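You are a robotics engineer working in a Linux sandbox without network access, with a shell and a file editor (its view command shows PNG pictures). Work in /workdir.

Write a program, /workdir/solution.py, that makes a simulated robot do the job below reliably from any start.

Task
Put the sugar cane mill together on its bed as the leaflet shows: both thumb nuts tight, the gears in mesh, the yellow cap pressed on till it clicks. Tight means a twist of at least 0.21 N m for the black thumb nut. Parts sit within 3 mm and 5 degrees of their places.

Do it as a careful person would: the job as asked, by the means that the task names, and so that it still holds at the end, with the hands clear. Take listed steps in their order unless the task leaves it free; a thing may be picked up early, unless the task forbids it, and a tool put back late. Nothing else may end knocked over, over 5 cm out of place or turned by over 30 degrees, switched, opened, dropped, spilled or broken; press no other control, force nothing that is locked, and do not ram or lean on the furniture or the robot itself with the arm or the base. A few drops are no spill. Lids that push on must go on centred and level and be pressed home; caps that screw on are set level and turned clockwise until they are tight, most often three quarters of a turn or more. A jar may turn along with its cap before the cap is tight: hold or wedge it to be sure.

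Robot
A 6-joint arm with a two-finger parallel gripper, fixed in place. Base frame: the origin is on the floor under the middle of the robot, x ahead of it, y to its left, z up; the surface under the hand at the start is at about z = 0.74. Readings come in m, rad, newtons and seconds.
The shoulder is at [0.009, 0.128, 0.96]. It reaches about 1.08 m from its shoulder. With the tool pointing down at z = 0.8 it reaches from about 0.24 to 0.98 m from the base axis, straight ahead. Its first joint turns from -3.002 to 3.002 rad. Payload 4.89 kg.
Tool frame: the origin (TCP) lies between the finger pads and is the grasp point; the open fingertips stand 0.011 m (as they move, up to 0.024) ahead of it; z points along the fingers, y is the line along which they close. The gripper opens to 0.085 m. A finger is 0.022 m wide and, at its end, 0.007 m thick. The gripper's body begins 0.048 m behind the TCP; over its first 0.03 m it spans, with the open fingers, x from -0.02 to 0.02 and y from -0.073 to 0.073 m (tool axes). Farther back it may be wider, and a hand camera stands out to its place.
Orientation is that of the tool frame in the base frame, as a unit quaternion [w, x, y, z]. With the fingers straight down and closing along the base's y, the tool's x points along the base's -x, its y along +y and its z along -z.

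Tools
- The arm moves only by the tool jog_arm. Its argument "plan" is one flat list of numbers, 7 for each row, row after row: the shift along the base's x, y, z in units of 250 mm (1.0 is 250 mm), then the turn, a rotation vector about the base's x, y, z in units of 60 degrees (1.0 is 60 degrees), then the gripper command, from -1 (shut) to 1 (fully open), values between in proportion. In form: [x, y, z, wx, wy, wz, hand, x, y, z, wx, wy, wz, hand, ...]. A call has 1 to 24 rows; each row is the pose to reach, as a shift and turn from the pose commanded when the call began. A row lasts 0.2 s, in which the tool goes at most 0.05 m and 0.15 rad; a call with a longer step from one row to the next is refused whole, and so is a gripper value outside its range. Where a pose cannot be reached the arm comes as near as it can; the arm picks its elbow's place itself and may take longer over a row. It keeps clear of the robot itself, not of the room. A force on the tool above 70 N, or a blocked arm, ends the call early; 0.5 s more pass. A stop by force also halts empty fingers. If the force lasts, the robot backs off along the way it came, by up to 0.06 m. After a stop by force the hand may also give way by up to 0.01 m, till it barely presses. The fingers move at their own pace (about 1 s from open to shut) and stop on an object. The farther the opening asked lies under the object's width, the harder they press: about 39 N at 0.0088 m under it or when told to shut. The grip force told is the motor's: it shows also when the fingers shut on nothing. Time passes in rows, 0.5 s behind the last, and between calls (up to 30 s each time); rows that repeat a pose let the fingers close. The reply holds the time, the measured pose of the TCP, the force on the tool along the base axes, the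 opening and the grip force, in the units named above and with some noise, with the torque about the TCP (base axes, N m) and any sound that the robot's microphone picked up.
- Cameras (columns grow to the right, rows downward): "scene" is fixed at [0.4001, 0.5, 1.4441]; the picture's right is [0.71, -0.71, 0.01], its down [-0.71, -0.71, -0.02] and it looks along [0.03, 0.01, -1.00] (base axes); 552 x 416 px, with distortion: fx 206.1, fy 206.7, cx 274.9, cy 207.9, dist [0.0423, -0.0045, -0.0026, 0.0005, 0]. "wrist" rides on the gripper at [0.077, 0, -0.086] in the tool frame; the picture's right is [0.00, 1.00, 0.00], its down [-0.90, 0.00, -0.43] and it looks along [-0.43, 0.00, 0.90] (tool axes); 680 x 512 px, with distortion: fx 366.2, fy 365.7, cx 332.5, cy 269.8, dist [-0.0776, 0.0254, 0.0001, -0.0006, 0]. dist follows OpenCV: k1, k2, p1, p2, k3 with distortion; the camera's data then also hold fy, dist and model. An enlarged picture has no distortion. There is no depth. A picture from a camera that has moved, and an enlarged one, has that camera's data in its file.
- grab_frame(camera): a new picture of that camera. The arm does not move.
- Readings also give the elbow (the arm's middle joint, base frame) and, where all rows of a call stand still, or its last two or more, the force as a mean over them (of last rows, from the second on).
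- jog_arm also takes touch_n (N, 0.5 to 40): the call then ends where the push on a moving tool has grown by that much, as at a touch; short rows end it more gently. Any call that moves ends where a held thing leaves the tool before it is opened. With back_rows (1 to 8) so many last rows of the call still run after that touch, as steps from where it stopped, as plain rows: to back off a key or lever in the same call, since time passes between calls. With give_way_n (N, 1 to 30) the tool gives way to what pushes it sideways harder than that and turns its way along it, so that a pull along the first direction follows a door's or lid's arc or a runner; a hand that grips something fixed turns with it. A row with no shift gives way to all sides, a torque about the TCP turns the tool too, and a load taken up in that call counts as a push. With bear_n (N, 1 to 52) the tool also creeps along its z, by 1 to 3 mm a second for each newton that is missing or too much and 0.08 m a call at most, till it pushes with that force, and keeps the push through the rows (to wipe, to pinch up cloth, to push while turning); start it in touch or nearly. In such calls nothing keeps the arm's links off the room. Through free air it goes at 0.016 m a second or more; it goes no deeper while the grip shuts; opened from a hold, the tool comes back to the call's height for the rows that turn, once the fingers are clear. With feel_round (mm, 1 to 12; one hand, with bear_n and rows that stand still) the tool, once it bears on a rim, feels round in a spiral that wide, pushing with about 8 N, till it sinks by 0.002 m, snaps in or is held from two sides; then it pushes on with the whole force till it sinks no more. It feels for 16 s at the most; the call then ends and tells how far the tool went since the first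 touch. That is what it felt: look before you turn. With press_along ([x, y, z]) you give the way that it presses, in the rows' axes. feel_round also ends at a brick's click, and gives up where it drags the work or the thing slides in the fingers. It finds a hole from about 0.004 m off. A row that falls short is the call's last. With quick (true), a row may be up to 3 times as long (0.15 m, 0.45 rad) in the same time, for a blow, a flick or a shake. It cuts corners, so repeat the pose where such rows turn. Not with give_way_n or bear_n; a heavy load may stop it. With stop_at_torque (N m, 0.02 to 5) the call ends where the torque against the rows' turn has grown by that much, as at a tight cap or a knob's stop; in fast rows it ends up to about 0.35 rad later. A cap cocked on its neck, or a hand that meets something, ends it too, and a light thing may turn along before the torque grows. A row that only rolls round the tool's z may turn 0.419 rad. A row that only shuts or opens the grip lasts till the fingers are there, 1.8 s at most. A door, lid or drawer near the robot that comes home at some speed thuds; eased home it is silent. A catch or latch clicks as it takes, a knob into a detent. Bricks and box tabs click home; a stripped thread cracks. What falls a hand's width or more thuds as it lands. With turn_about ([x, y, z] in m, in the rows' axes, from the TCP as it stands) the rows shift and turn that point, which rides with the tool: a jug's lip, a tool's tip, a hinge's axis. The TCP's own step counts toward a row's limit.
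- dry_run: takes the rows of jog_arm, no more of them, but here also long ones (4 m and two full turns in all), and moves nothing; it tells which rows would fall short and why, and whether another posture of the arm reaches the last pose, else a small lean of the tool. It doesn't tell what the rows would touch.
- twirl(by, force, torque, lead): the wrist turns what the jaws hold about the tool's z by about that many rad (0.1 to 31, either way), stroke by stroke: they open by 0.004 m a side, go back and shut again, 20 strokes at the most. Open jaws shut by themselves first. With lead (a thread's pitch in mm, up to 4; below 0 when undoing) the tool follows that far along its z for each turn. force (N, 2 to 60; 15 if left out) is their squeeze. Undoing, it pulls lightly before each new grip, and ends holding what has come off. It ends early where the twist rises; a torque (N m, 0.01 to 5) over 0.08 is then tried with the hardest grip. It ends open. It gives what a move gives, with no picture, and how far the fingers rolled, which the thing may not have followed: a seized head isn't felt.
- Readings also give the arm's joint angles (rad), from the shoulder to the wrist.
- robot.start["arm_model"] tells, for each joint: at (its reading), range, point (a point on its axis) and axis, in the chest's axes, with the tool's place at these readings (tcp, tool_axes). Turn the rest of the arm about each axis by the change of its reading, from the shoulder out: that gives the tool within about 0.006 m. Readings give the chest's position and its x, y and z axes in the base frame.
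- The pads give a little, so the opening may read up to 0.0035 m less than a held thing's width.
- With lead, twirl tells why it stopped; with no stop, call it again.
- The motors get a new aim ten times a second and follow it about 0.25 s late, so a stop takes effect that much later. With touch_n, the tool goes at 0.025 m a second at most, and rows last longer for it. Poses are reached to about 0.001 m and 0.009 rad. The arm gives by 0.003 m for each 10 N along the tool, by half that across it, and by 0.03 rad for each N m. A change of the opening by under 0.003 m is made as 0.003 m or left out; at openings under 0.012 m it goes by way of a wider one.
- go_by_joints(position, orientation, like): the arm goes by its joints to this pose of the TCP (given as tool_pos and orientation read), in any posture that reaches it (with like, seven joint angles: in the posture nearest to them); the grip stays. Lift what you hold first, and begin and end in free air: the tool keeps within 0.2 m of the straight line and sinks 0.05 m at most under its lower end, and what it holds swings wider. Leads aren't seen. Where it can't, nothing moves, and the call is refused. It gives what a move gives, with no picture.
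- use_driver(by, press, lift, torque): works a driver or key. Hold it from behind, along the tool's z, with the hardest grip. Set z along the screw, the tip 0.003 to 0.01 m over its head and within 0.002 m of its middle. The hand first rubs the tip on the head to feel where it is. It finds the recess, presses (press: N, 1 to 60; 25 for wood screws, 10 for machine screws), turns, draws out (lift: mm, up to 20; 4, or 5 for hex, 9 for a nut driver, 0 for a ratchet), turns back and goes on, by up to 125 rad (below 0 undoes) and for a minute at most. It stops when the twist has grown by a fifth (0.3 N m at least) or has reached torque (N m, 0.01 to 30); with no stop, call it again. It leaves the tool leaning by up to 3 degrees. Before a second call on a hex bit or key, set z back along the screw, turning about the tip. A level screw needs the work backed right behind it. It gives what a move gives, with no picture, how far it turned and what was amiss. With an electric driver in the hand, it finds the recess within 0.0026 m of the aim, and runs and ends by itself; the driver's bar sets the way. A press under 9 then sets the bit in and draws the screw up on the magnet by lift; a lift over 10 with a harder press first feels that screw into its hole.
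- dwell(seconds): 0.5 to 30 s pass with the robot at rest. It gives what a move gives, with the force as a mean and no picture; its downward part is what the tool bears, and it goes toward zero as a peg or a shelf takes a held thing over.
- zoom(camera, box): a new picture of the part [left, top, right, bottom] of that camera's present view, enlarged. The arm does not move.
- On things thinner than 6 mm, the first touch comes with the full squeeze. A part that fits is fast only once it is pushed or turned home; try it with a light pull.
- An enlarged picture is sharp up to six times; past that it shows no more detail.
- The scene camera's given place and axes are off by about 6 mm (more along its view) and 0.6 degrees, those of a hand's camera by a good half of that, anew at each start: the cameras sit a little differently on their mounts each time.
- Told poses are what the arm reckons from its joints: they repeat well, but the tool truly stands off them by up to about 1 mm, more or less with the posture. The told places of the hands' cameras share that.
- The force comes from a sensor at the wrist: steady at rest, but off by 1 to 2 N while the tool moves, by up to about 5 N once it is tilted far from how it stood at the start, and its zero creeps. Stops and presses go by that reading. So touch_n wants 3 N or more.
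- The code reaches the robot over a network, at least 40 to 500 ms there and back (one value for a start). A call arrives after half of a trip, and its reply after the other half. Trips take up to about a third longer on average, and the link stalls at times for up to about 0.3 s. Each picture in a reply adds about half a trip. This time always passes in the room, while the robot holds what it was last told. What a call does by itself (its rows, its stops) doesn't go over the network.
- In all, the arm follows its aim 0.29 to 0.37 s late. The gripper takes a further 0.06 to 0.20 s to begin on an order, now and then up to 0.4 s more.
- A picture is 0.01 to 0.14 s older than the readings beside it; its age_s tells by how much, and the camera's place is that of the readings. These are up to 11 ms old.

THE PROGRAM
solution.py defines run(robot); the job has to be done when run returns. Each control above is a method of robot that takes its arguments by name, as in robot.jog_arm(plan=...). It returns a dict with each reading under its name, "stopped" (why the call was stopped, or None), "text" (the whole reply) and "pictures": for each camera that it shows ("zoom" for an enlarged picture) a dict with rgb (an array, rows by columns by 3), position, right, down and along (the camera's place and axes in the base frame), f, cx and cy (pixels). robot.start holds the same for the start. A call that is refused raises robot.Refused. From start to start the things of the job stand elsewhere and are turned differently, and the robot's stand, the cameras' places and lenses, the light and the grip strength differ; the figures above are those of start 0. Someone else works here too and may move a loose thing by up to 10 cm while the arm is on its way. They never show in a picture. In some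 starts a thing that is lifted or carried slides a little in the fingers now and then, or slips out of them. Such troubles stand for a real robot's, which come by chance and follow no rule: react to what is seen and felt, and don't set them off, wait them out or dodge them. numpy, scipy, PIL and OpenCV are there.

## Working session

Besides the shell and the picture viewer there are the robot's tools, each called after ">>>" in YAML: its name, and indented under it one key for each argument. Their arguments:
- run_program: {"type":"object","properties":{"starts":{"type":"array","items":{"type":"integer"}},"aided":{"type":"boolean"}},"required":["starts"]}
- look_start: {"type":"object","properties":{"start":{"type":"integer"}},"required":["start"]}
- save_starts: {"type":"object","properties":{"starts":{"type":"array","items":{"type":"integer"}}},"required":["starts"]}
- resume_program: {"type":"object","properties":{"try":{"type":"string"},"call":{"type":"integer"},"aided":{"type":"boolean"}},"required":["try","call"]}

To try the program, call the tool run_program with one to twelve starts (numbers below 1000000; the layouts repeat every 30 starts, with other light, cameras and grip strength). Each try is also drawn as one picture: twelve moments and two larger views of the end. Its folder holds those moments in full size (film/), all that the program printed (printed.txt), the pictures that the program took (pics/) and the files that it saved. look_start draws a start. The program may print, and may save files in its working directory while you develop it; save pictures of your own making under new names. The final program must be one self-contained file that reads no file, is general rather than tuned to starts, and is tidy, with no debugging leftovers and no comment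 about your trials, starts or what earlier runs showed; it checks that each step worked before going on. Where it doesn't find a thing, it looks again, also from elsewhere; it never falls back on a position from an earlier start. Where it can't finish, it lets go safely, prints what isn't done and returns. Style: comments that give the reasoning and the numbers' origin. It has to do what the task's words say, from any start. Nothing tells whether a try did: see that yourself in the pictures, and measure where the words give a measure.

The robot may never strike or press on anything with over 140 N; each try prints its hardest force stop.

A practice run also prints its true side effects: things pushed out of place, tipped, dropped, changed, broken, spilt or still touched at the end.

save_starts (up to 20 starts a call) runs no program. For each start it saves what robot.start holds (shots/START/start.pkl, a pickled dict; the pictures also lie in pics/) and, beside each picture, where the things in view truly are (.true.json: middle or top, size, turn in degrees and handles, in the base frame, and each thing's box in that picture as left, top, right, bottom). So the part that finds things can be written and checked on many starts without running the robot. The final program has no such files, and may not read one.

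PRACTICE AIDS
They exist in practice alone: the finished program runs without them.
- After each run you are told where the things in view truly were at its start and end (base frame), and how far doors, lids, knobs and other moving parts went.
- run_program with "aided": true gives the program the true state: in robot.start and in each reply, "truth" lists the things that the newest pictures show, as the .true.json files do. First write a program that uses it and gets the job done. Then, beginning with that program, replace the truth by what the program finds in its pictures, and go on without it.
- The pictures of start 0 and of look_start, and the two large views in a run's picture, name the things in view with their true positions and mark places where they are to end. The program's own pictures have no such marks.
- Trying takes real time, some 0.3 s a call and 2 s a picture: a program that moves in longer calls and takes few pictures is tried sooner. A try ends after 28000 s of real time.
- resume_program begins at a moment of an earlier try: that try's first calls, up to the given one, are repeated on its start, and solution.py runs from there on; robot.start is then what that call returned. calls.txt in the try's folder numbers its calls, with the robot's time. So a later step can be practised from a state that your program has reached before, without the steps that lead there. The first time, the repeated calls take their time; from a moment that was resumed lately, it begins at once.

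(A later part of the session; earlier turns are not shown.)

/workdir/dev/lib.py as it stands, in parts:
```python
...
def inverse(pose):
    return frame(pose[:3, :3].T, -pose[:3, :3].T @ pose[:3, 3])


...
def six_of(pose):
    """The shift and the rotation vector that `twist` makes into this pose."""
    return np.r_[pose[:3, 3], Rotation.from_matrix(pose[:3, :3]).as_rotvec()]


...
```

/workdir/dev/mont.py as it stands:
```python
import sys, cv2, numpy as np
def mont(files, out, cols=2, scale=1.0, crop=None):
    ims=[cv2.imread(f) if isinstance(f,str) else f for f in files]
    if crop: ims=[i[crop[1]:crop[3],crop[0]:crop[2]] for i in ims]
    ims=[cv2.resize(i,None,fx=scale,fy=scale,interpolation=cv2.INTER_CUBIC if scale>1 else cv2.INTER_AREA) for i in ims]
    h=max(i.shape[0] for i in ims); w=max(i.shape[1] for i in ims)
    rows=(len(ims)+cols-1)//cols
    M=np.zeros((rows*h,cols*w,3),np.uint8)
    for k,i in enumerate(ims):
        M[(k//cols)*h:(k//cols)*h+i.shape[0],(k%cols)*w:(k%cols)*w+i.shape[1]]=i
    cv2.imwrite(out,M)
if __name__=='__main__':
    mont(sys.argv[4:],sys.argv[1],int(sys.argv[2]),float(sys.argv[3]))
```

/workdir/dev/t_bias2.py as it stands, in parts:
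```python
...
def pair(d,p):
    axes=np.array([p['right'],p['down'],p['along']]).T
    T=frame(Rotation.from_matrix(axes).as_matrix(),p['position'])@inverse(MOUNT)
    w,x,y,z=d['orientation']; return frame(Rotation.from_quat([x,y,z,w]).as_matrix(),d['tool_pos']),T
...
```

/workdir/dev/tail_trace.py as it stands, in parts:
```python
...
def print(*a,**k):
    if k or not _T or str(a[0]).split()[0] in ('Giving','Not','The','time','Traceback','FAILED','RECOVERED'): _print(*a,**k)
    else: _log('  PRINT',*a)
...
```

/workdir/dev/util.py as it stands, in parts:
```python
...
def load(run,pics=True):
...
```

```bash
cd /workdir && cat src/90_job*
```

```text
# ---------------------------------------------------------------------------- the job

MOST_GOES = 10                            # at one step, counting those that only move a part out or aside
THREAD_PITCH = 1.25 * MM                  # of the studs, which are M8
NUT_TORQUE = 0.3                          # N m: well over the 0.21 asked, far under what strips M8
FREE_ABOVE = {NUT: 7.5 * MM, CAP: 1 * MM}               # where a part meets its thread or its catch
# Every edge that a part can catch on is 9 mm or more above its seat. Nearer than this it is past
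# them all and its own weight takes it home, while a picture tells its height to 4 mm only.
PAST_CATCHES = 5.5 * MM
SWAY = {GEAR: 12 * DEG, CRANK: 8 * DEG, PLATE: 1 * DEG}     # turns that find a square, a tooth gap or the studs


class Hold:
    """A part in the fingers; `pose` is its pose in the tool's axes."""

    def __init__(self, arm, plan):
        self.arm, self.part, self.grasp = arm, plan.part, plan.grasp
        # The pads centre the part and square it up; the rest of the hand's small miss remains.
        miss = six_of(inverse(arm.pose) @ self.part.pose @ self.grasp.tool)
        self.pose = twist(miss * (1, 0, 1, 0, 1, 0)) @ inverse(self.grasp.tool)

    @property
    def thing(self):
        return self.part.kind.at(self.arm.pose @ self.pose)

    def height(self, goal):
        return self.thing.pose[2, 3] - goal[2, 3]

    def follow_slide(self):
        """Look at the part and allow for how it has slid or tilted between the pads; whether it was seen."""
        arm, shape, pose = self.arm, self.part.shape, self.thing.pose
        pads, axes = arm.pose @ shift(z=self.grasp.tip - 8 * MM), arm.pose[:3, :3].T
        views = [arm.picture(carry(pose, shape.middle), 0.03 + 3 * shape.size)]
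        spread = [1 * MM, 0.3 * MM, 1 * MM, 0.005, 0.02, 0.04 if self.part.kind is GEAR else 0.003]
        # Depth and tilt show poorly, so the simpler explanations get a head start: no change, then a plain slide.
        options = [(search(views, shape, [pose], offsets_within(0.7 * MM, 0.35 * MM) @ axes)[0] + 0.08, pose)]
        for tilt, credit in ((0, 0.02), (16 * DEG, 0)):
            poses = [pads @ turn(y=angle) @ inverse(pads) @ pose for angle in spaced(-tilt, tilt, 2 * DEG)]
            slid = search(views, shape, poses, offsets_within(0.01, 0.5 * MM)[:, (0, 2, 1)] @ axes, blur=2.5)[1]
            slid = fit(views, shape, slid, spread, pads, widths=(3, 2, 1))
            options.append((search(views, shape, [slid])[0] + credit, slid))
        score, pose = max(options, key=first)
        DEBUG("in hand " + str([round(float(s), 2) for s, _ in options]), 0, score, inverse(arm.pose) @ pose @ inverse(self.pose))
        if score > LIKELY:
            self.pose = inverse(arm.pose) @ pose
        return score > LIKELY


class Job:
    """Carries out the leaflet's steps in their order, going at each again until it is seen to be done."""

    def __init__(self, robot):
        self.robot, self.arm = robot, Arm(robot)
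        self.lookout = Lookout(self.arm)
        self.places, self.hold = [], None
        self.lost_at = None         # where a part left the fingers
        self.missed_at = None       # where the look from just above last failed to show a part

    @property
    def scene(self):
        return self.lookout.scene

    def persist(self, name, go):
        """Repeat `go` until it reports success, looking from another side after each setback."""
        for _ in range(MOST_GOES):
            try:
                self.clear_hand()
                if go():
                    self.lookout.bearing = 0.0
                    return
            except (Setback, self.robot.Refused) as setback:
                print(f"{name}: {setback}")
                self.lookout.bearing = next(self.lookout.bearings)
        raise GiveUp(f"{name}: no success in {MOST_GOES} goes")

    def set_up(self):
        self.lookout.set_up()
        self.places = [Place(self.scene.bed.pose, *step) for step in STEPS]
        return True

    def assemble(self):
        self.persist("finding the mill", self.set_up)
        try:
            self.persist("clearing round the bed", self.clear_ground)
        except GiveUp as reason:
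            print(f"{reason}; going on all the same")
        for place in self.places:
            self.persist(place.kind.name, partial(self.go_at, place))
            print(f"{place.kind.name}: fitted")

    # -- one step

    def go_at(self, place):
        """One go at a step, or at moving a part so that the next go can take it; whether the step is done."""
        kind, part = place.kind, None
        # A part that slipped out close to its place may have dropped onto it.
        place.tried |= self.lost_at is not None and np.linalg.norm((self.lost_at - place.pose[:3, 3])[:2]) < 0.03
        if place.tried and self.scene.missing(kind):
            middle = carry(place.pose, kind.shape.middle)
            part = self.lookout.on_place(place, self.lookout.look(
                middle, 0.28, 0.07 + 2.4 * kind.shape.size, self.lookout.bearing, part=kind.at(place.pose)))
            if self.approve(place, part):
                return True
        if part:
            plan = self.in_place(place, fitting_grasps(kind), part.pose[2, 3] - place.pose[2, 3])
            self.grip(plan)
            self.hold = Hold(self.arm, plan)
        else:
            if place.tried and kind in (GEAR, CRANK):
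                self.square_up(place)
            plan = self.plan_for(place)
            if plan is None:
                return False
            self.take(plan)
            self.bring(place, plan.goal)
        if not self.lower(place, plan.goal):
            self.bring(place, plan.goal)
            if not self.lower(place, plan.goal):
                raise Setback("it would not go down to its seat")
        if kind is NUT:
            place.fastened = self.tighten(plan.goal)
        if kind is CAP:
            place.fastened = self.press_home()
        self.let_go(6 * MM, 0.03)
        self.arm.set_opening(FULL_OPENING)
        view = self.arm.picture(carry(place.pose, kind.shape.middle), 0.05 + 2.4 * kind.shape.size)
        if not self.approve(place, self.lookout.on_place(place, view)):
            raise Setback("it was not seen to be home" if place.fastened else "it is not fast")
        return True

    def approve(self, place, part):
        """Count a step as done if its part is fastened and was seen down on its seat."""
        place.done = bool(part and place.fastened and apart(part.pose, place.pose) < PAST_CATCHES)
        if place.done:
            self.scene.fitted.append(place.kind.at(frame(part.pose[:3, :3], place.pose[:3, 3])))
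            self.lost_at = None
        return place.done

    def plan_for(self, place):
        """The plan to fit a part that has just been looked at; None if something had to be moved first."""
        scene, kind = self.scene, place.kind
        lost_at, self.lost_at = self.lost_at, None
        if lost_at is not None or place.tried and scene.missing(kind):
            self.lookout.take_stock(place.pose[:3, 3] if lost_at is None else lost_at)
        elif not any(part.kind is kind for part in scene.loose):
            self.lookout.take_stock()
        parts = [part for part in scene.loose if part.kind is kind]
        if not parts:
            raise Setback("none was found")
        # Of like parts, the nearest that can be taken as it stands goes first and so makes room for the others.
        parts.sort(key=lambda part: apart(part.pose, place.pose))
        ready = (part for part in parts if len(parts) > 1 and Planner(self.arm, scene, part).fitting(place))
        part = next(ready, parts[0])
        if not self.lookout.inspect(part):
            raise Setback("it is no longer where it was")
        # A grasp with next to no room is a last resort; the hand feels its way in, so a miss does no harm.
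        for least in (TIGHT, 0.2 * MM):
            plan = Planner(self.arm, scene, part, least).fitting(place)
            if plan or self.make_way(part, least):
                return plan
        raise Setback("there is no room to take it")

    def make_way(self, part, least):
        """Stand a part up at a bare spot or, failing that, move a neighbour away; whether either could be done."""
        gaps = {other: part.distance(other.skin).min() for other in self.scene.loose if other is not part}
        neighbours = [other for other in gaps if other.kind.holds and gaps[other] < 0.05]
        for other in [part, *sorted(neighbours, key=gaps.get)]:
            plan = Planner(self.arm, self.scene, other, least).staging()
            if plan:
                self.take(plan)
                if plan.grasp.lifts:
                    self.put_down(plan.goal)
                else:
                    self.scene.loose.append(self.let_go(7 * MM))
                return True
        return False

    def clear_ground(self):
        """While the bed is bare, move a part that the growing mill would hem in; whether there was none left."""
        scene = self.scene
        for part in scene.loose:
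            if part.kind.holds and scene.bed.distance(part.skin).min() < 0.06:
                step = max(k for k, place in enumerate(self.places) if place.kind is part.kind)
                later = Scene(scene.bed.pose)
                later.leaflet, later.fitted = scene.leaflet, [place.kind.at(place.pose) for place in self.places[:step]]
                if Planner(self.arm, later, part).fitting(self.places[step]) is None:
                    return self.lookout.inspect(part) and not self.make_way(part, TIGHT)
        return True

    def in_place(self, place, grasps, height=0.0):
        """Hover over a place, ready to pinch what stands `height` above its seat; the plan for that."""
        for grasp in grasps:
            goal = place.turned_for(self.lookout.room(), grasp)
            if goal is not None:
                plan = Plan(place.kind.at(raised(goal, height)), grasp)
                plan.goal = goal
                self.arm.set_opening(plan.opening)
                self.lookout.travel(raised(goal, max(place.mouth, height + grasp.back) + 5 * MM) @ grasp.tool)
                return plan
        raise Setback("there is no room for the hand at its place")

    def square_up(self, place):
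        """Pinch the square shaft that a gear or the crank goes on, which turns it the right way."""
        plan = self.in_place(place, [Grasp(place.kind, (0, 0, 3), 8.4, hand_down(k * np.pi / 2)) for k in range(4)])
        self.grip(plan)
        self.arm.set_opening(plan.opening)
        self.arm.move(raised(self.arm.pose, place.mouth + 0.02), speed=0.1)

    # -- taking and letting go

    def take(self, plan):
        """Look at a loose part once more from just above it, grip it, and slide it free if need be."""
        arm, part, grasp = self.arm, plan.part, plan.grasp
        arm.set_opening(plan.opening)
        self.lookout.travel(part.pose @ grasp.tool @ shift(z=-grasp.back))
        seen = self.scene.confirm(part, [arm.picture(part.middle, 0.05 + 2.4 * part.shape.size)])
        # If a better view has found it at the same place since it was missed, this view is just a poor one.
        if not seen and (self.missed_at is None or apart(self.missed_at, part.pose) > 3 * MM):
            self.missed_at = part.pose
            raise Setback(f"the {part.kind.name} is no longer where it was")
        self.missed_at = None
        arm.move(part.pose @ grasp.tool @ shift(z=5 * MM - grasp.back), speed=0.05)
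        self.grip(plan)
        self.scene.loose.remove(part)
        self.hold = Hold(arm, plan)
        # A part under the bed rubs on it with some 10 N.
        if plan.slide.any() and arm.feel(plan.slide + 0.5 * MM * UP, 3 * MM, 22):
            self.scene.failed.append(arm.pose)
            self.scene.loose.append(self.let_go(7 * MM))
            raise Setback(f"the {part.kind.name} would not slide free")

    def grip(self, plan):
        """Feel the way in from the hover and close; without the part's width between the pads, back out."""
        arm, width = self.arm, plan.grasp.width
        hover, tool = arm.pose, plan.part.pose @ plan.grasp.tool
        if arm.feel(tool[:3, 3] - hover[:3, 3], 3 * MM, 5) and apart(arm.pose, tool) > 2.5 * MM:
            trouble = "the fingers met something on their way in"
        else:
            # From 8.8 mm under a thing's width on, the fingers give their full squeeze.
            arm.set_opening(width - 0.01)
            if self.grips(width):
                return
            trouble = f"the fingers closed to {arm.opening / MM:.0f} mm instead of {width / MM:.0f}"
            arm.set_opening(plan.opening)
        self.scene.failed.append(tool)
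        arm.move(hover, speed=0.05)
        raise Setback(trouble)

    def grips(self, width):
        """Whether something of this width is held; the pads give by up to 3.5 mm."""
        return -3.5 * MM < self.arm.opening - width < 1.3 * MM and self.arm.squeeze > 5

    def let_go(self, wider, further=0.0):
        """Open a little and draw back along the fingers; the part as it was left."""
        part, grasp, self.hold = self.hold.thing, self.hold.grasp, None
        self.arm.set_opening(grasp.width + wider)
        self.arm.move(self.arm.pose @ shift(z=-grasp.back - further), speed=0.08)
        return part

    def carry_over(self, goal, height):
        """Bring the held part to just over `height` above a pose, allowing for how it has slid on the way."""
        arm, hold = self.arm, self.hold
        self.lookout.travel(raised(goal, height + 0.015) @ inverse(hold.pose), hold)
        if not self.grips(hold.grasp.width):
            raise Setback(f"the {hold.part.kind.name} left the fingers")
        # A part that is not seen may hang lower than is thought, so the rest of its way is left to touch.
        if hold.follow_slide():
            arm.move(raised(goal, height + 6 * MM) @ inverse(hold.pose), speed=0.05)
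            # A second, short move takes up most of what the joints fell short by.
            arm.move(shift(*(raised(goal, height + 4 * MM) - hold.thing.pose)[:3, 3]) @ arm.pose)

    def put_down(self, goal):
        self.carry_over(goal, 0.0)
        self.arm.feel(-UP * (self.hold.height(goal) + 8 * MM))
        self.scene.loose.append(self.let_go(0.012))

    def clear_hand(self):
        """Put down at a bare spot what a setback has left in the fingers, or note where it was lost."""
        hold = self.hold
        if hold is None:
            return
        # A part that will not come up is caught on its place, and is safe there.
        if not self.grips(hold.grasp.width) or self.arm.feel(UP * 0.01, 2 * MM, 10):
            self.lost_at = self.let_go(7 * MM, 0.02).middle
            return
        planner = Planner(self.arm, self.scene, hold.thing)
        goal = planner.parking(hold.grasp, inverse(hold.pose))
        if goal is None:
            raise Setback(f"there is nowhere to put the {hold.part.kind.name} down")
        self.put_down(goal)

    # -- fitting

    def bring(self, place, goal):
        self.carry_over(goal, place.mouth)
        place.tried = True
        if place.room_at(self.lookout.room(), goal @ inverse(self.hold.pose), self.hold.grasp) < 0:
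            raise Setback("it has slid too far in the fingers")

    def lower(self, place, goal):
        """Feel the held part down, working it in wherever it catches; whether it got to its seat."""
        arm, hold, rest = self.arm, self.hold, FREE_ABOVE.get(place.kind, 0.0)

        def sinks(*forces):
            for force in forces:
                arm.feel(-UP * (hold.height(goal) - rest + 2.5 * MM), 1.5 * MM, force)
                if hold.height(goal) < rest + 2 * MM:
                    break
            return hold.height(goal) < rest + PAST_CATCHES

        if sinks(3, 6):
            return True
        # The seats leave about 1 mm of play, so a hole that was missed is felt for within 2 mm, then within 4.
        for reach in (2, 2, 4):
            if place.kind in SWAY:
                yaws = SWAY[place.kind] * np.sin(np.linspace(0, 2 * np.pi, MOST_ROWS + 1))
                arm.follow([about(hold.thing.pose[:3, 3], yaw * UP) @ arm.pose for yaw in yaws], bear_n=4)
                if sinks(4):
                    return True
            arm.jog(np.zeros((5, 6)), bear_n=8, feel_round=reach)
            if not self.grips(hold.grasp.width):
                raise Setback("it left the fingers")
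            if sinks(4, 6):
                return True
        return False

    def tighten(self, goal):
        """Run the nut down; whether the twist rose to the torque."""
        for _ in range(5):
            # The hand follows the thread, but not on past the seat: a nut that does not run would take it to the plate.
            turns = (self.hold.height(goal) + 2 * MM) / THREAD_PITCH
            if turns < 0.2:
                break
            reply = self.robot.twirl(by=min(31, 2 * np.pi * turns), lead=THREAD_PITCH / MM, torque=NUT_TORQUE)
            if "rose to the torque" in self.arm.read(reply)["text"]:
                return True
        return False

    def press_home(self):
        """Press the cap on, harder each time, until it is heard to click; whether it was."""
        self.arm.heard = ""
        # The arm gives 1 mm for each 3 N, which the way down allows for.
        for force in (12, 18, 26):
            self.arm.feel(-UP * (2 + force / 3) * MM, 0.5 * MM, force)
            if "snap" in self.arm.heard or "click" in self.arm.heard:
                return True
        return False

    def leave(self):
        """Empty the hand, if need be onto whatever is under it, and take it well above the mill."""
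        for empty in (self.clear_hand, self.set_down_here):
            try:
                empty()
                # The mill stands 0.2 m high.
                if self.arm.pose[2, 3] < TABLE_NOMINAL + 0.28:
                    self.arm.move(raised(self.arm.pose, 0.08))
                return
            except (Setback, self.robot.Refused) as setback:
                print(f"leaving: {setback}")

    def set_down_here(self):
        if self.hold:
            self.arm.feel(-UP * (self.hold.thing.skin[:, 2].min() - self.scene.level + 5 * MM), 3 * MM)
            self.let_go(7 * MM)


def run(robot):
    job = Job(robot)
    try:
        job.assemble()
    except GiveUp as reason:
        print(f"Giving up. {reason}")
    job.leave()
    undone = [kind.name for kind, *_ in STEPS[sum(place.done for place in job.places):]]
    print("Not fitted: " + ", ".join(undone) if undone else "The mill is together: nuts tight, cap clicked on.")
```

```bash
cd /workdir && ls shots tries 2>/dev/null | tr '\n' ' '; ls; cat dev/build.sh; cat dev/t_bias2.py; cat dev/head.py | head -40
```

```text
shots: 0 1 10 11 12 13 14 15 16 17 18 19 2 3 4 5 6 7 8 9 NOTES.md
__pycache__
dev
pics
runs
shots
solution.py
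src
start0
#!/bin/bash
# build.sh TAIL : dev build; build.sh final : the real program
cd /workdir
cat src/*.py > dev/lib.py
if [ "$1" = final ]; then
  python3 - <<'P'
import re
s=open('/workdir/dev/lib.py').read()
s=s.replace('def DEBUG(*a):\n    pass\n\n\n','')
s=''.join(l for l in s.splitlines(True) if not re.match(r' *(DEBUG\(|part\.score = )',l))
assert 'DEBUG' not in s
open('/workdir/solution.py','w').write(s)
P
else cat dev/lib.py dev/head.py "$@" > solution.py; fi
python3 -m py_compile solution.py
from util import *
def pair(d,p):
    axes=np.array([p['right'],p['down'],p['along']]).T
    T=frame(Rotation.from_matrix(axes).as_matrix(),p['position'])@inverse(MOUNT)
    w,x,y,z=d['orientation']; return frame(Rotation.from_quat([x,y,z,w]).as_matrix(),d['tool_pos']),T
if __name__=='__main__':
  for run in sorted(glob.glob('/workdir/runs/01[2-9]*/rec.pkl')+glob.glob('/workdir/runs/02*/rec.pkl')):
    L=load(run[:-8],False); A=[];y=[];r=[]
    for i in range(2,len(L)-1):
        if L[i][0]=='zoom' and L[i-1][0]=='jog_arm':
            P,T=pair(L[i-1][2],L[i][2]['pictures']['zoom']); A.append(np.c_[np.eye(3),P[:3,:3]]); y.append((T-P)[:3,3]*1e3); r.append(turn_between(P,T)*1e3)
    if len(A)<10: continue
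    A=np.vstack(A); y=np.concatenate(y); r=np.concatenate(r); x=np.linalg.solve(A.T@A+1e-3*np.eye(6),A.T@y); xr=np.linalg.solve(A.T@A+1e-3*np.eye(6),A.T@r)
    print(run[14:-8],len(y)//3,'base',x[:3].round(2),'tool',x[3:].round(2),'res',(y-A@x).std().round(2),'rot base',xr[:3].round(1),'tool',xr[3:].round(1))
# ---- dev harness ----
import pickle as _pk, time as _time, os as _os, traceback as _tb
class Rec:
    def __init__(s,robot):
        s._r=robot; s.start=robot.start; s.Refused=robot.Refused; s.n=0; s.time=robot.start['time']; s.f=open('rec.pkl','wb'); s.dump('start',{},robot.start)
    def dump(s,name,kw,d):
        d=dict(d); 
        if d.get('pictures'): d['pictures']={k:{**v,'rgb':cv2.imencode('.jpg',np.asarray(v['rgb']),[1,98,cv2.IMWRITE_JPEG_SAMPLING_FACTOR,0x111111])[1]} for k,v in d['pictures'].items()}
        _pk.dump((name,kw,d),s.f); s.f.flush()
    def __getattr__(s,name):
        fn=getattr(s._r,name)
        def call(**kw):
            d=fn(**kw); s.n+=1; s.time=d.get('time',s.time); s.dump(name,kw,d); s.last=d
            if d.get('heard') or d.get('stopped') and 'force on the tool changed' not in d['stopped']: _log('      **',name,d.get('heard'),d.get('stopped'))
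            return d
        return call
np.set_printoptions(precision=2,suppress=True,linewidth=200,legacy='1.25')
```

```bash
cd /workdir && cat dev/util.py; ls runs | tr '\n' ' '; cat > dev/t_bias3.py <<'E'
from util import *
from t_bias2 import pair
import pickle
for f in sorted(glob.glob('/workdir/shots/*/start.pkl')):
    d=pickle.load(open(f,'rb')); P,T=pair(d,d['pictures']['wrist'])
    print(f, np.round(six_of(inverse(P)@T)*1e3,2), d['tool_pos'], np.round(d['pictures']['wrist']['position'],5))
for run in sorted(glob.glob('/workdir/runs/01[2-9]*/rec.pkl')+glob.glob('/workdir/runs/02*/rec.pkl')):
    d=pickle.load(open(run,'rb'))[2]
    if 'wrist' not in d.get('pictures',{}): continue
    P,T=pair(d,d['pictures']['wrist'])
    print(run, np.round(six_of(inverse(P)@T)*1e3,2), d['time'])
E
cd dev && python3 t_bias3.py; python3 t_bias2.py | tail -12
```

```text
import sys,pickle,glob; sys.path.insert(0,'/workdir/dev')
from lib import *
from mont import mont
np.set_printoptions(precision=2,suppress=True,linewidth=200)
def load(run,pics=True):
    if not str(run).startswith('/'): run=glob.glob(f'/workdir/runs/{int(run):03d}_*')[0]
    out=[]; f=open(run+'/rec.pkl','rb')
    while True:
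        try: n,kw,d=pickle.load(f)
        except EOFError: return out
        if pics and d.get('pictures'):
            for v in d['pictures'].values(): v['rgb']=cv2.imdecode(v['rgb'],1)
        out.append((n,kw,d))
def overlay(view,items,k=1.5,gamma=0.8):
    im=cv2.resize((255*(view.rgb[...,::-1]/255.)**gamma).astype(np.uint8),None,fx=k,fy=k,interpolation=cv2.INTER_CUBIC)
    for it in items:
        E,pose=it[:2]; col=it[2] if len(it)>2 else (255,0,255)
        if isinstance(E,Shape): E=view.edges(E,pose)
        for u in view.pixels(carry(pose,E[:,:3])): cv2.circle(im,tuple(np.round(((u+.5)*k-.5)*16).astype(int).tolist()),14,col,-1,cv2.LINE_AA,4)
    return im
def views_of(run,mount=np.eye(4)):
    V=[];w=0.085
    for n,kw,d in load(run):
        w=d.get('gripper_width',w)
        if n=='zoom': v=View(d['pictures']['zoom'],mount,w); v.w=w; v.truth=d.get('truth'); V.append(v)
    return V
def survey_of(s):
    import os
    if os.path.exists(f'/workdir/runs/012_start{s}'):
        M,B,n=pickle.load(open(f'/workdir/runs/012_start{s}/cal.pkl','rb')); V=views_of(f'/workdir/runs/012_start{s}',M)
        return V[-n:],B,V
    M,B=pickle.load(open('/workdir/dev/cal7c.pkl','rb'))[s]
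    V=views_of(f'/workdir/runs/007_start{s}',M)
    return V[-15:-7],B,V
def cases(run,what):
    C=[c for c in pickle.load(open(f'/workdir/runs/{run}/cases.pkl','rb')) if c['what']==what]
    for c in C:
        c['view']=View({**c['meta'],'rgb':cv2.imread(c['pic'])[...,::-1].copy()},c['M'],c['opening']); c['kind']=KINDS[c['kind']]
        c['things']=[Thing(BED,p) if k=='bed' else Thing(LEAFLET,p) if k=='leaflet' else KINDS[k].at(p) for k,p in c['things']]
    return C
def six(T): return six_of(T)/np.r_[[MM]*3,[DEG]*3]
def near_truth(c,p): return min(c['truth'],key=lambda t:np.linalg.norm(np.array(t['centre'])-p))
002_start0 003_start11 004_start0 005_start13 006_start13 007_start0 007_start12 007_start16 007_start19 007_start4 007_start7 008_start2 009_start2 010_start2 011_start4 012_start1 012_start10 012_start11 012_start13 012_start14 012_start15 012_start17 012_start3 012_start5 012_start6 012_start8 012_start9 013_start0 013_start10 013_start16 013_start4 014_start10 015_start0 015_start10 015_start17 015_start4 016_start13 016_start2 016_start3 016_start8 017_start13 017_start2 018_start31 018_start35 018_start36 018_start39 019_start37 019_start38 019_start41 019_start42 020_start14 020_start46 020_start5 020_start9 021_start33 021_start43 021_start45 021_start48 /workdir/shots/0/start.pkl [ 0.33  0.62  0.32 -1.03  1.54 -1.66] [0.4877, 0.3162, 1.059] [0.41 0.32 1.14]
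/workdir/shots/1/start.pkl [ 0.54  0.04  0.34  1.08  0.46 -0.39] [0.2801, 0.3318, 1.0432] [0.2  0.33 1.13]
/workdir/shots/10/start.pkl [-0.32  0.77  0.21  1.9   0.23  0.39] [0.444, 0.2516, 1.0885] [0.37 0.25 1.17]
/workdir/shots/11/start.pkl [ 0.15  0.08  0.26 -0.1  -0.56 -0.92] [0.1752, 0.4697, 1.0468] [0.1  0.47 1.13]
/workdir/shots/12/start.pkl [-0.75 -0.31  0.43  1.1   1.72 -2.15] [0.5935, -0.1435, 1.1063] [ 0.52 -0.14  1.19]
/workdir/shots/13/start.pkl [ 0.29  0.26  0.21  0.89 -0.44 -1.57] [0.4076, 0.1726, 1.081] [0.33 0.17 1.17]
/workdir/shots/14/start.pkl [0.79 0.33 0.3  0.91 0.76 1.49] [0.3001, 0.5518, 1.0509] [0.22 0.55 1.14]
/workdir/shots/15/start.pkl [ 0.76 -0.45  0.27  0.5  -0.43  0.11] [0.6065, 0.1489, 1.0524] [0.53 0.15 1.14]
/workdir/shots/16/start.pkl [ 0.56 -0.88  0.35  1.26  1.9   0.91] [0.1073, -0.5739, 1.0735] [ 0.03 -0.57  1.16]
/workdir/shots/17/start.pkl [ 0.55  0.27  0.16 -1.84 -0.57 -1.28] [-0.0892, 0.5528, 1.1249] [-0.17  0.55  1.21]
/workdir/shots/18/start.pkl [ 0.55 -0.45  0.14  1.33  1.76 -1.59] [0.3566, 0.4724, 1.1288] [0.28 0.47 1.21]
/workdir/shots/19/start.pkl [-1.17  0.17 -0.06  0.04 -0.79 -0.9 ] [-0.1309, 0.4649, 1.0816] [-0.21  0.47  1.17]
/workdir/shots/2/start.pkl [ 0.47 -0.39  0.27 -0.19 -0.34  0.12] [0.6106, 0.1692, 1.1417] [0.53 0.17 1.23]
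/workdir/shots/3/start.pkl [ 0.27  0.49 -0.03  0.82 -0.39 -0.81] [0.0443, 0.5986, 1.1065] [-0.03  0.6   1.19]
/workdir/shots/4/start.pkl [-0.37 -0.91 -0.06  0.01 -0.79  1.37] [0.5308, 0.1613, 1.06] [0.45 0.16 1.15]
/workdir/shots/5/start.pkl [ 0.01 -0.76  0.09 -1.73 -0.78  0.15] [0.3503, -0.3598, 1.1431] [ 0.27 -0.36  1.23]
/workdir/shots/6/start.pkl [-0.45 -1.02  0.14 -0.14  0.55  0.4 ] [0.3183, 0.3366, 1.0705] [0.24 0.34 1.16]
/workdir/shots/7/start.pkl [-0.73  0.1   0.27 -1.55  1.61 -0.81] [0.3182, 0.4618, 1.1453] [0.24 0.46 1.23]
/workdir/shots/8/start.pkl [0.99 0.23 0.2  0.32 0.68 1.24] [0.5235, 0.2492, 1.0476] [0.45 0.25 1.13]
/workdir/shots/9/start.pkl [-0.6   0.75  0.28 -1.    0.34  1.09] [0.326, 0.4923, 1.1154] [0.25 0.49 1.2 ]
/workdir/runs/012_start1/rec.pkl [ 0.54  0.04  0.34  1.08  0.46 -0.39] 0.0
/workdir/runs/012_start10/rec.pkl [-0.32  0.77  0.21  1.9   0.23  0.39] 0.0
/workdir/runs/012_start11/rec.pkl [ 0.15  0.08  0.26 -0.1  -0.56 -0.92] 0.0
/workdir/runs/012_start13/rec.pkl [ 0.29  0.26  0.21  0.89 -0.44 -1.57] 0.0
/workdir/runs/012_start14/rec.pkl [0.79 0.33 0.3  0.91 0.76 1.49] 0.0
/workdir/runs/012_start15/rec.pkl [ 0.76 -0.45  0.27  0.5  -0.43  0.11] 0.0
/workdir/runs/012_start17/rec.pkl [ 0.55  0.27  0.16 -1.84 -0.57 -1.28] 0.0
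/workdir/runs/012_start3/rec.pkl [ 0.27  0.49 -0.03  0.82 -0.39 -0.81] 0.0
/workdir/runs/012_start5/rec.pkl [ 0.01 -0.76  0.09 -1.73 -0.78  0.15] 0.0
/workdir/runs/012_start6/rec.pkl [-0.45 -1.02  0.14 -0.14  0.55  0.4 ] 0.0
/workdir/runs/012_start8/rec.pkl [0.99 0.23 0.2  0.32 0.68 1.24] 0.0
/workdir/runs/012_start9/rec.pkl [-0.6   0.75  0.28 -1.    0.34  1.09] 0.0
/workdir/runs/013_start0/rec.pkl [ 0.33  0.62  0.32 -1.03  1.54 -1.66] 0.0
/workdir/runs/013_start10/rec.pkl [-0.32  0.77  0.21  1.9   0.23  0.39] 0.0
/workdir/runs/013_start16/rec.pkl [ 0.56 -0.88  0.35  1.26  1.9   0.91] 0.0
/workdir/runs/013_start4/rec.pkl [-0.37 -0.91 -0.06  0.01 -0.79  1.37] 0.0
/workdir/runs/015_start0/rec.pkl [ 0.33  0.62  0.32 -1.03  1.54 -1.66] 0.0
/workdir/runs/015_start10/rec.pkl [-0.32  0.77  0.21  1.9   0.23  0.39] 0.0
/workdir/runs/015_start17/rec.pkl [ 0.55  0.27  0.16 -1.84 -0.57 -1.28] 0.0
/workdir/runs/015_start4/rec.pkl [-0.37 -0.91 -0.06  0.01 -0.79  1.37] 0.0
/workdir/runs/016_start13/rec.pkl [ 0.29  0.26  0.21  0.89 -0.44 -1.57] 0.0
/workdir/runs/016_start2/rec.pkl [ 0.47 -0.39  0.27 -0.19 -0.34  0.12] 0.0
/workdir/runs/016_start3/rec.pkl [ 0.27  0.49 -0.03  0.82 -0.39 -0.81] 0.0
/workdir/runs/016_start8/rec.pkl [0.99 0.23 0.2  0.32 0.68 1.24] 0.0
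/workdir/runs/018_start31/rec.pkl [-0.57  0.27 -0.07 -0.07  0.33 -1.48] 0.0
/workdir/runs/018_start35/rec.pkl [ 0.56  0.21  0.27  1.17 -0.43  0.57] 0.0
/workdir/runs/018_start36/rec.pkl [ 0.41 -0.37  0.23  0.81 -0.18  0.77] 0.0
/workdir/runs/018_start39/rec.pkl [ 0.2   0.88  0.09  0.72  1.13 -0.72] 0.0
/workdir/runs/019_start37/rec.pkl [ 0.32 -0.55  0.31 -0.4  -0.55 -0.25] 0.0
/workdir/runs/019_start38/rec.pkl [-0.34  0.82  0.33  0.19  3.01 -0.72] 0.0
/workdir/runs/019_start41/rec.pkl [ 0.45 -0.53  0.07 -1.74 -1.73  2.38] 0.0
/workdir/runs/019_start42/rec.pkl [-0.96  0.02  0.25  0.56  1.35 -0.83] 0.0
/workdir/runs/020_start14/rec.pkl [0.79 0.33 0.3  0.91 0.76 1.49] 0.0
/workdir/runs/020_start46/rec.pkl [0.47 0.76 0.15 1.73 1.99 0.61] 0.0
/workdir/runs/020_start5/rec.pkl [ 0.01 -0.76  0.09 -1.73 -0.78  0.15] 0.0
/workdir/runs/020_start9/rec.pkl [-0.6   0.75  0.28 -1.    0.34  1.09] 0.0
/workdir/runs/021_start33/rec.pkl [ 0.74 -0.72  0.42 -0.97  2.79  0.79] 0.0
/workdir/runs/021_start43/rec.pkl [-0.21 -0.16  2.58 -0.16  1.   -1.6 ] 0.0
/workdir/runs/021_start45/rec.pkl [ 0.32 -0.01  0.12  0.27  1.03  1.11] 0.0
/workdir/runs/021_start48/rec.pkl [ 0.27  0.4  -0.02 -0.27 -0.3   1.63] 0.0
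019_start37 199 base [-0.32 -0.6  -0.34] tool [-0.15 -0.02 -0.17] res 0.16 rot base [ 0.  -0.3 -0.2] tool [-0.   0.3 -0.1]
019_start38 189 base [ 0.35  0.76 -0.36] tool [-0.2   0.07  0.05] res 0.16 rot base [-0.1  2.2  1.9] tool [0.1 0.3 0.7]
019_start41 157 base [-0.42 -0.11 -0.26] tool [-0.17 -0.17 -0.22] res 0.16 rot base [ 1.5 -1.9 -1.6] tool [-0.1  0.4  0.5]
019_start42 295 base [ 0.66 -0.1  -0.35] tool [-0.18  0.   -0.11] res 0.16 rot base [0.  0.8 0.1] tool [-0.1  0.3  0. ]
020_start14 191 base [-0.78  0.17 -0.41] tool [-0.2  -0.03 -0.17] res 0.16 rot base [-0.4 -0.5 -0.3] tool [0.1 0.2 0.1]
020_start46 153 base [-0.63  0.64 -0.3 ] tool [-0.16  0.02 -0.01] res 0.16 rot base [-0.7  1.5  0.4] tool [0.  0.3 0.1]
020_start5 150 base [-0.1  -0.69 -0.31] tool [-0.16 -0.04 -0.05] res 0.16 rot base [ 1.5 -0.3 -1.2] tool [-0.   0.2 -0.7]
020_start9 149 base [ 0.59  0.73 -0.4 ] tool [-0.19 -0.06 -0.17] res 0.17 rot base [ 1.9  1.  -1.2] tool [ 0.   0.2 -0.6]
021_start33 248 base [-0.81 -0.66 -0.67] tool [-0.16 -0.02 -0.33] res 0.18 rot base [-0.4  1.6 -0.3] tool [-0.2  0.2  0.3]
021_start43 106 base [-0.84 -0.18 -0.34] tool [-1.16  0.04  1.86] res 0.16 rot base [0.2 0.7 1. ] tool [-0.1  0.1 -0.5]
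021_start45 388 base [-0.6   0.22 -0.22] tool [-0.17 -0.01 -0.03] res 0.16 rot base [-0.6 -0.1  0.9] tool [-0.1  0.3  1. ]
021_start48 127 base [-0.71  0.11 -0.02] tool [-0.18 -0.14  0.14] res 0.16 rot base [ 0.1 -0.1 -1.9] tool [ 0.2  0.2 -0.3]
```

```bash
cd /workdir && cat dev/tail_trace.py; cat dev/ed.py; cat dev/t_plan.py; sed -n 16,80p dev/head.py
```

```text
RESUME=None
_T={}
def _log(*a):
    r=_T['robot']; print(f"[{r.n:4d} {r.time:6.0f}]",*a,file=_T['f'],flush=True)
def _six(T): return six_of(T)/np.r_[[MM]*3,[DEG]*3]
def DEBUG(name,tilt,score,pose):
    if name.split()[0] in ('confirm','square','on_place','in'): _log('     ',name,round(float(score),2),_six(pose).round(1))
def _bedxy(p): return (carry(inverse(_T['job'].scene.bed.pose),p)*1e3).round(0)
def _d(a):
    if isinstance(a,Plan):
        T=a.part.pose@a.grasp.tool
        return f'<{a.part.kind.name} at {_bedxy(a.part.middle)} worth {a.worth:.1f} lean {lean(T[:3,2])/DEG:.0f} w {a.grasp.width*1e3:.0f} open {a.opening*1e3:.0f} slide {np.linalg.norm(a.slide)*1e3:.0f} lifts {a.grasp.lifts} goal_up {a.goal is not None and upright(a.goal)}>'
    if isinstance(a,Thing): return f'<{a.kind.name} {_bedxy(a.middle)} tilt {np.arccos(np.clip(a.pose[2,2],-1,1))/DEG:.0f}>'
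    if isinstance(a,Place): return a.kind.name
    if isinstance(a,np.ndarray): return str(_bedxy(a if a.ndim==1 else a[:3,3]))
    return str(a)[:30]
def _trace(cls,name,after=None,before=True):
    fn=getattr(cls,name)
    def w(self,*a,**k):
        if before: _log(name,*map(_d,a),k or '')
        try: r=fn(self,*a,**k)
        except Setback as e: _log('  !!',name,e); raise
        if after: _log('  ',name,'->',after(self,r,*a))
        return r
    setattr(cls,name,w)
def _save(job):
    sc=job.scene
    if sc is None or not job.places or job.hold: return
    _pk.dump(dict(M=job.arm.mount_error,bias=job.arm.bias,B=sc.bed.pose,white=sc.white,L=sc.leaflet and sc.leaflet.pose,parts=[[(KINDS.index(p.kind),p.pose) for p in l] for l in (sc.loose,sc.fitted)],
        places=[(p.tried,p.done,p.fastened) for p in job.places],lost=job.lost_at),open(f'state_{job.robot.n}.pkl','wb'))
def _load(job,path):
    d=_pk.load(open(path,'rb')); job.arm.mount_error,job.arm.bias=d['M'],d['bias']; sc=job.lookout.scene=Scene(d['B']); sc.white=d['white']; sc.leaflet=Thing(LEAFLET,d['L'])
    sc.loose,sc.fitted=[[KINDS[k].at(p) for k,p in l] for l in d['parts']]; job.places=[Place(d['B'],*s) for s in STEPS]; job.lost_at=d['lost']
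    for p,s in zip(job.places,d['places']): p.tried,p.done,p.fastened=s
_init=Job.__init__
def _i(self,robot): _init(self,robot); _T['job']=self
Job.__init__=_i
_ch=Job.clear_hand
def _c(self): _save(self); _ch(self)
Job.clear_hand=_c
for _n in ('go_at','take','put_down','square_up','make_way','in_place'): _trace(Job,_n)
_trace(Job,'grip',lambda s,r,*a:(round(s.arm.opening*1e3,1),s.arm.squeeze,(_six(inverse(a[0].part.pose@a[0].grasp.tool)@s.arm.pose)).round(1)),False)
_trace(Job,'lower',lambda s,r,p,g:(r,_six(inverse(g)@s.hold.thing.pose).round(1)),False)
_trace(Job,'carry_over',lambda s,r,g,h:_six(inverse(raised(g,h))@s.hold.thing.pose).round(1),False)
_trace(Job,'tighten',lambda s,r,g:(r,round(s.hold.height(g)*1e3,1)),False)
_trace(Job,'press_home',lambda s,r:(r,s.arm.heard,s.robot.last['force']),False)
_trace(Lookout,'take_stock',lambda s,r,*a:[k.name for k in KINDS if s.scene.missing(k)])
_trace(Lookout,'survey'); _trace(Lookout,'inspect')
_trace(Lookout,'check',lambda s,r,p,*a:(r,_d(p)),False)
_trace(Lookout,'set_up',lambda s,r:(_six(s.arm.mount_error),_six(s.scene.bed.pose)),False)
_feel=Arm.feel
def _f(self,way,step=1*MM,force=3.0):
    p=self.pose; r=_feel(self,way,step,force)
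    if r: _log('      touch after',round(apart(p,self.pose)*1e3,1),'of',round(np.linalg.norm(way)*1e3,1),'at',force,'N')
    return r
Arm.feel=_f
_print=print
def print(*a,**k):
    if k or not _T or str(a[0]).split()[0] in ('Giving','Not','The','time','Traceback','FAILED','RECOVERED'): _print(*a,**k)
    else: _log('  PRINT',*a)
_run=run
def run(robot):
    robot=Rec(robot); _T.update(robot=robot,f=open('trace.txt','w'))
    if RESUME:
        Job.set_up=lambda self:_load(self,RESUME) or True
        _go=Job.go_at; Job.go_at=lambda self,place:place.done or _go(self,place)
    try: _run(robot)
    except Exception: print(_tb.format_exc())
    print('time',robot.time,'calls',robot.n)
def sub(path,a,b):
    s=open(path).read(); assert s.count(a)==1,(path,a,s.count(a)); open(path,'w').write(s.replace(a,b))
def cut(path,a,b,new):
    s=open(path).read(); i=s.index(a); j=s.index(b,i) if b else len(s); open(path,'w').write(s[:i]+new+s[j:])
from util import *
import time,lib
class R: pass
PATHS=[]
def arm_of(s):
    run=[r for r in glob.glob(f'/workdir/runs/0[01][27]_start{s}') if '007' in r or '012' in r][0]
    f=open(run+'/rec.pkl','rb'); n,kw,d=pickle.load(f)
    for v in d['pictures'].values(): v['rgb']=cv2.imdecode(v['rgb'],1)
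    r=R(); r.start=d; r.Refused=KeyError; return r
def goto(arm,T):
    j=arm.solve(T); assert j is not None; arm.pose=T; arm.joints=j
def desc(plan):
    T=plan.part.pose@plan.grasp.tool
    return f'{plan.part.kind.name} worth {plan.worth:.1f} lean {lean(T[:3,2])/DEG:.0f}->{lean((plan.goal@plan.grasp.tool)[:3,2])/DEG:.0f} w {plan.grasp.width*1e3:.0f} slide {np.linalg.norm(plan.slide)*1e3:.0f}'+' DRAG'*(not plan.grasp.lifts)+' lying'*(not upright(plan.goal))
class Fake(Job):
    def take(s,plan):
        s.plan=plan; goto(s.arm,shift(*plan.slide)@plan.part.pose@plan.grasp.tool); s.scene.loose.remove(plan.part)
    def route(s,goal,h):
        g=s.plan.grasp; s.arm.opening=g.width; hold=Hold.__new__(Hold); hold.arm,hold.part,hold.grasp,hold.pose=s.arm,s.plan.part,g,inverse(g.tool); out=[]
        s.arm.move=lambda *p:out.extend(p); t=time.time()
        try: s.lookout.travel(raised(goal,h+.015)@g.tool,hold)
        except Setback: return None
        PATHS.append((s.plan.part.kind.name,time.time()-t,[carry(inverse(s.scene.bed.pose)@p@hold.pose,[hold.part.shape.middle,(0,0,0)]) for p in [s.arm.pose]+out]))
        return [round((p[2,3]-s.scene.level)*1e3) for p in out]
    def put_down(s,goal):
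        print('    stage',desc(s.plan),s.route(goal,0)); s.scene.loose.append(s.plan.part.kind.at(goal))
    def let_go(s,*a):
        print('    stage',desc(s.plan)); return s.plan.part.kind.at(s.plan.goal)
    def go_at(s,place):
        if not any(p.kind is place.kind for p in s.scene.loose): print('   none',place.kind.name); return True
        plan=s.plan_for(place)
        if plan is None: return False
        s.take(plan); r=s.route(plan.goal,place.mouth)
        if plan.worth<2 or plan.slide.any() or r is None: print('    fit',desc(plan),r)
        s.scene.fitted.append(place.kind.at(plan.goal)); return True
def job_of(s):
    B,L,parts=pickle.load(open(f'/workdir/dev/scene_{s}.pkl','rb')); J=Fake(arm_of(s))
    sc=J.lookout.scene=Scene(B); sc.leaflet=Thing(LEAFLET,L); sc.loose=[KINDS[k].at(p) for k,p in parts]
    J.lookout.set_up=lambda:None; J.lookout.inspect=lambda p:True; return J
if __name__=='__main__':
  lib.MOST_GOES=4
  for s in map(int,sys.argv[1:]):
    J=job_of(s); print('== start',s); t0=time.time()
    try: J.assemble()
    except GiveUp as e: print('  GIVEUP',e)
    print('   total',round(time.time()-t0),'routing',round(sum(p[1] for p in PATHS)))
    im=np.full((700,1300,3),255,np.uint8); px=lambda p:(int(650+p[0]*1e3),int(380-p[1]*1e3))
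    B=J.scene.bed.pose
    for th in job_of(s).scene.things():
        for q in carry(inverse(B),th.skin[::3]): cv2.circle(im,px(q),1,(200,200,200),-1)
    for i,(n,t,P) in enumerate(PATHS):
        col=tuple(int(c) for c in np.random.RandomState(i).randint(0,200,3))
        for a,b in zip(P,P[1:]): cv2.line(im,px(a[0]),px(b[0]),col,1,cv2.LINE_AA)
        last=None
        for a,b in zip(P,P[1:]+[P[0]]):
            if np.linalg.norm((a[0]-b[0])[:2])>.01: cv2.putText(im,(n[:4] if last is None else '')+f' {a[1][2]*1e3+34:.0f}',px(a[0]),0,.4,col,1); last=a
    cv2.imwrite(f'/tmp/p{s}.png',im); PATHS.clear()
        return call
np.set_printoptions(precision=2,suppress=True,linewidth=200,legacy='1.25')
```

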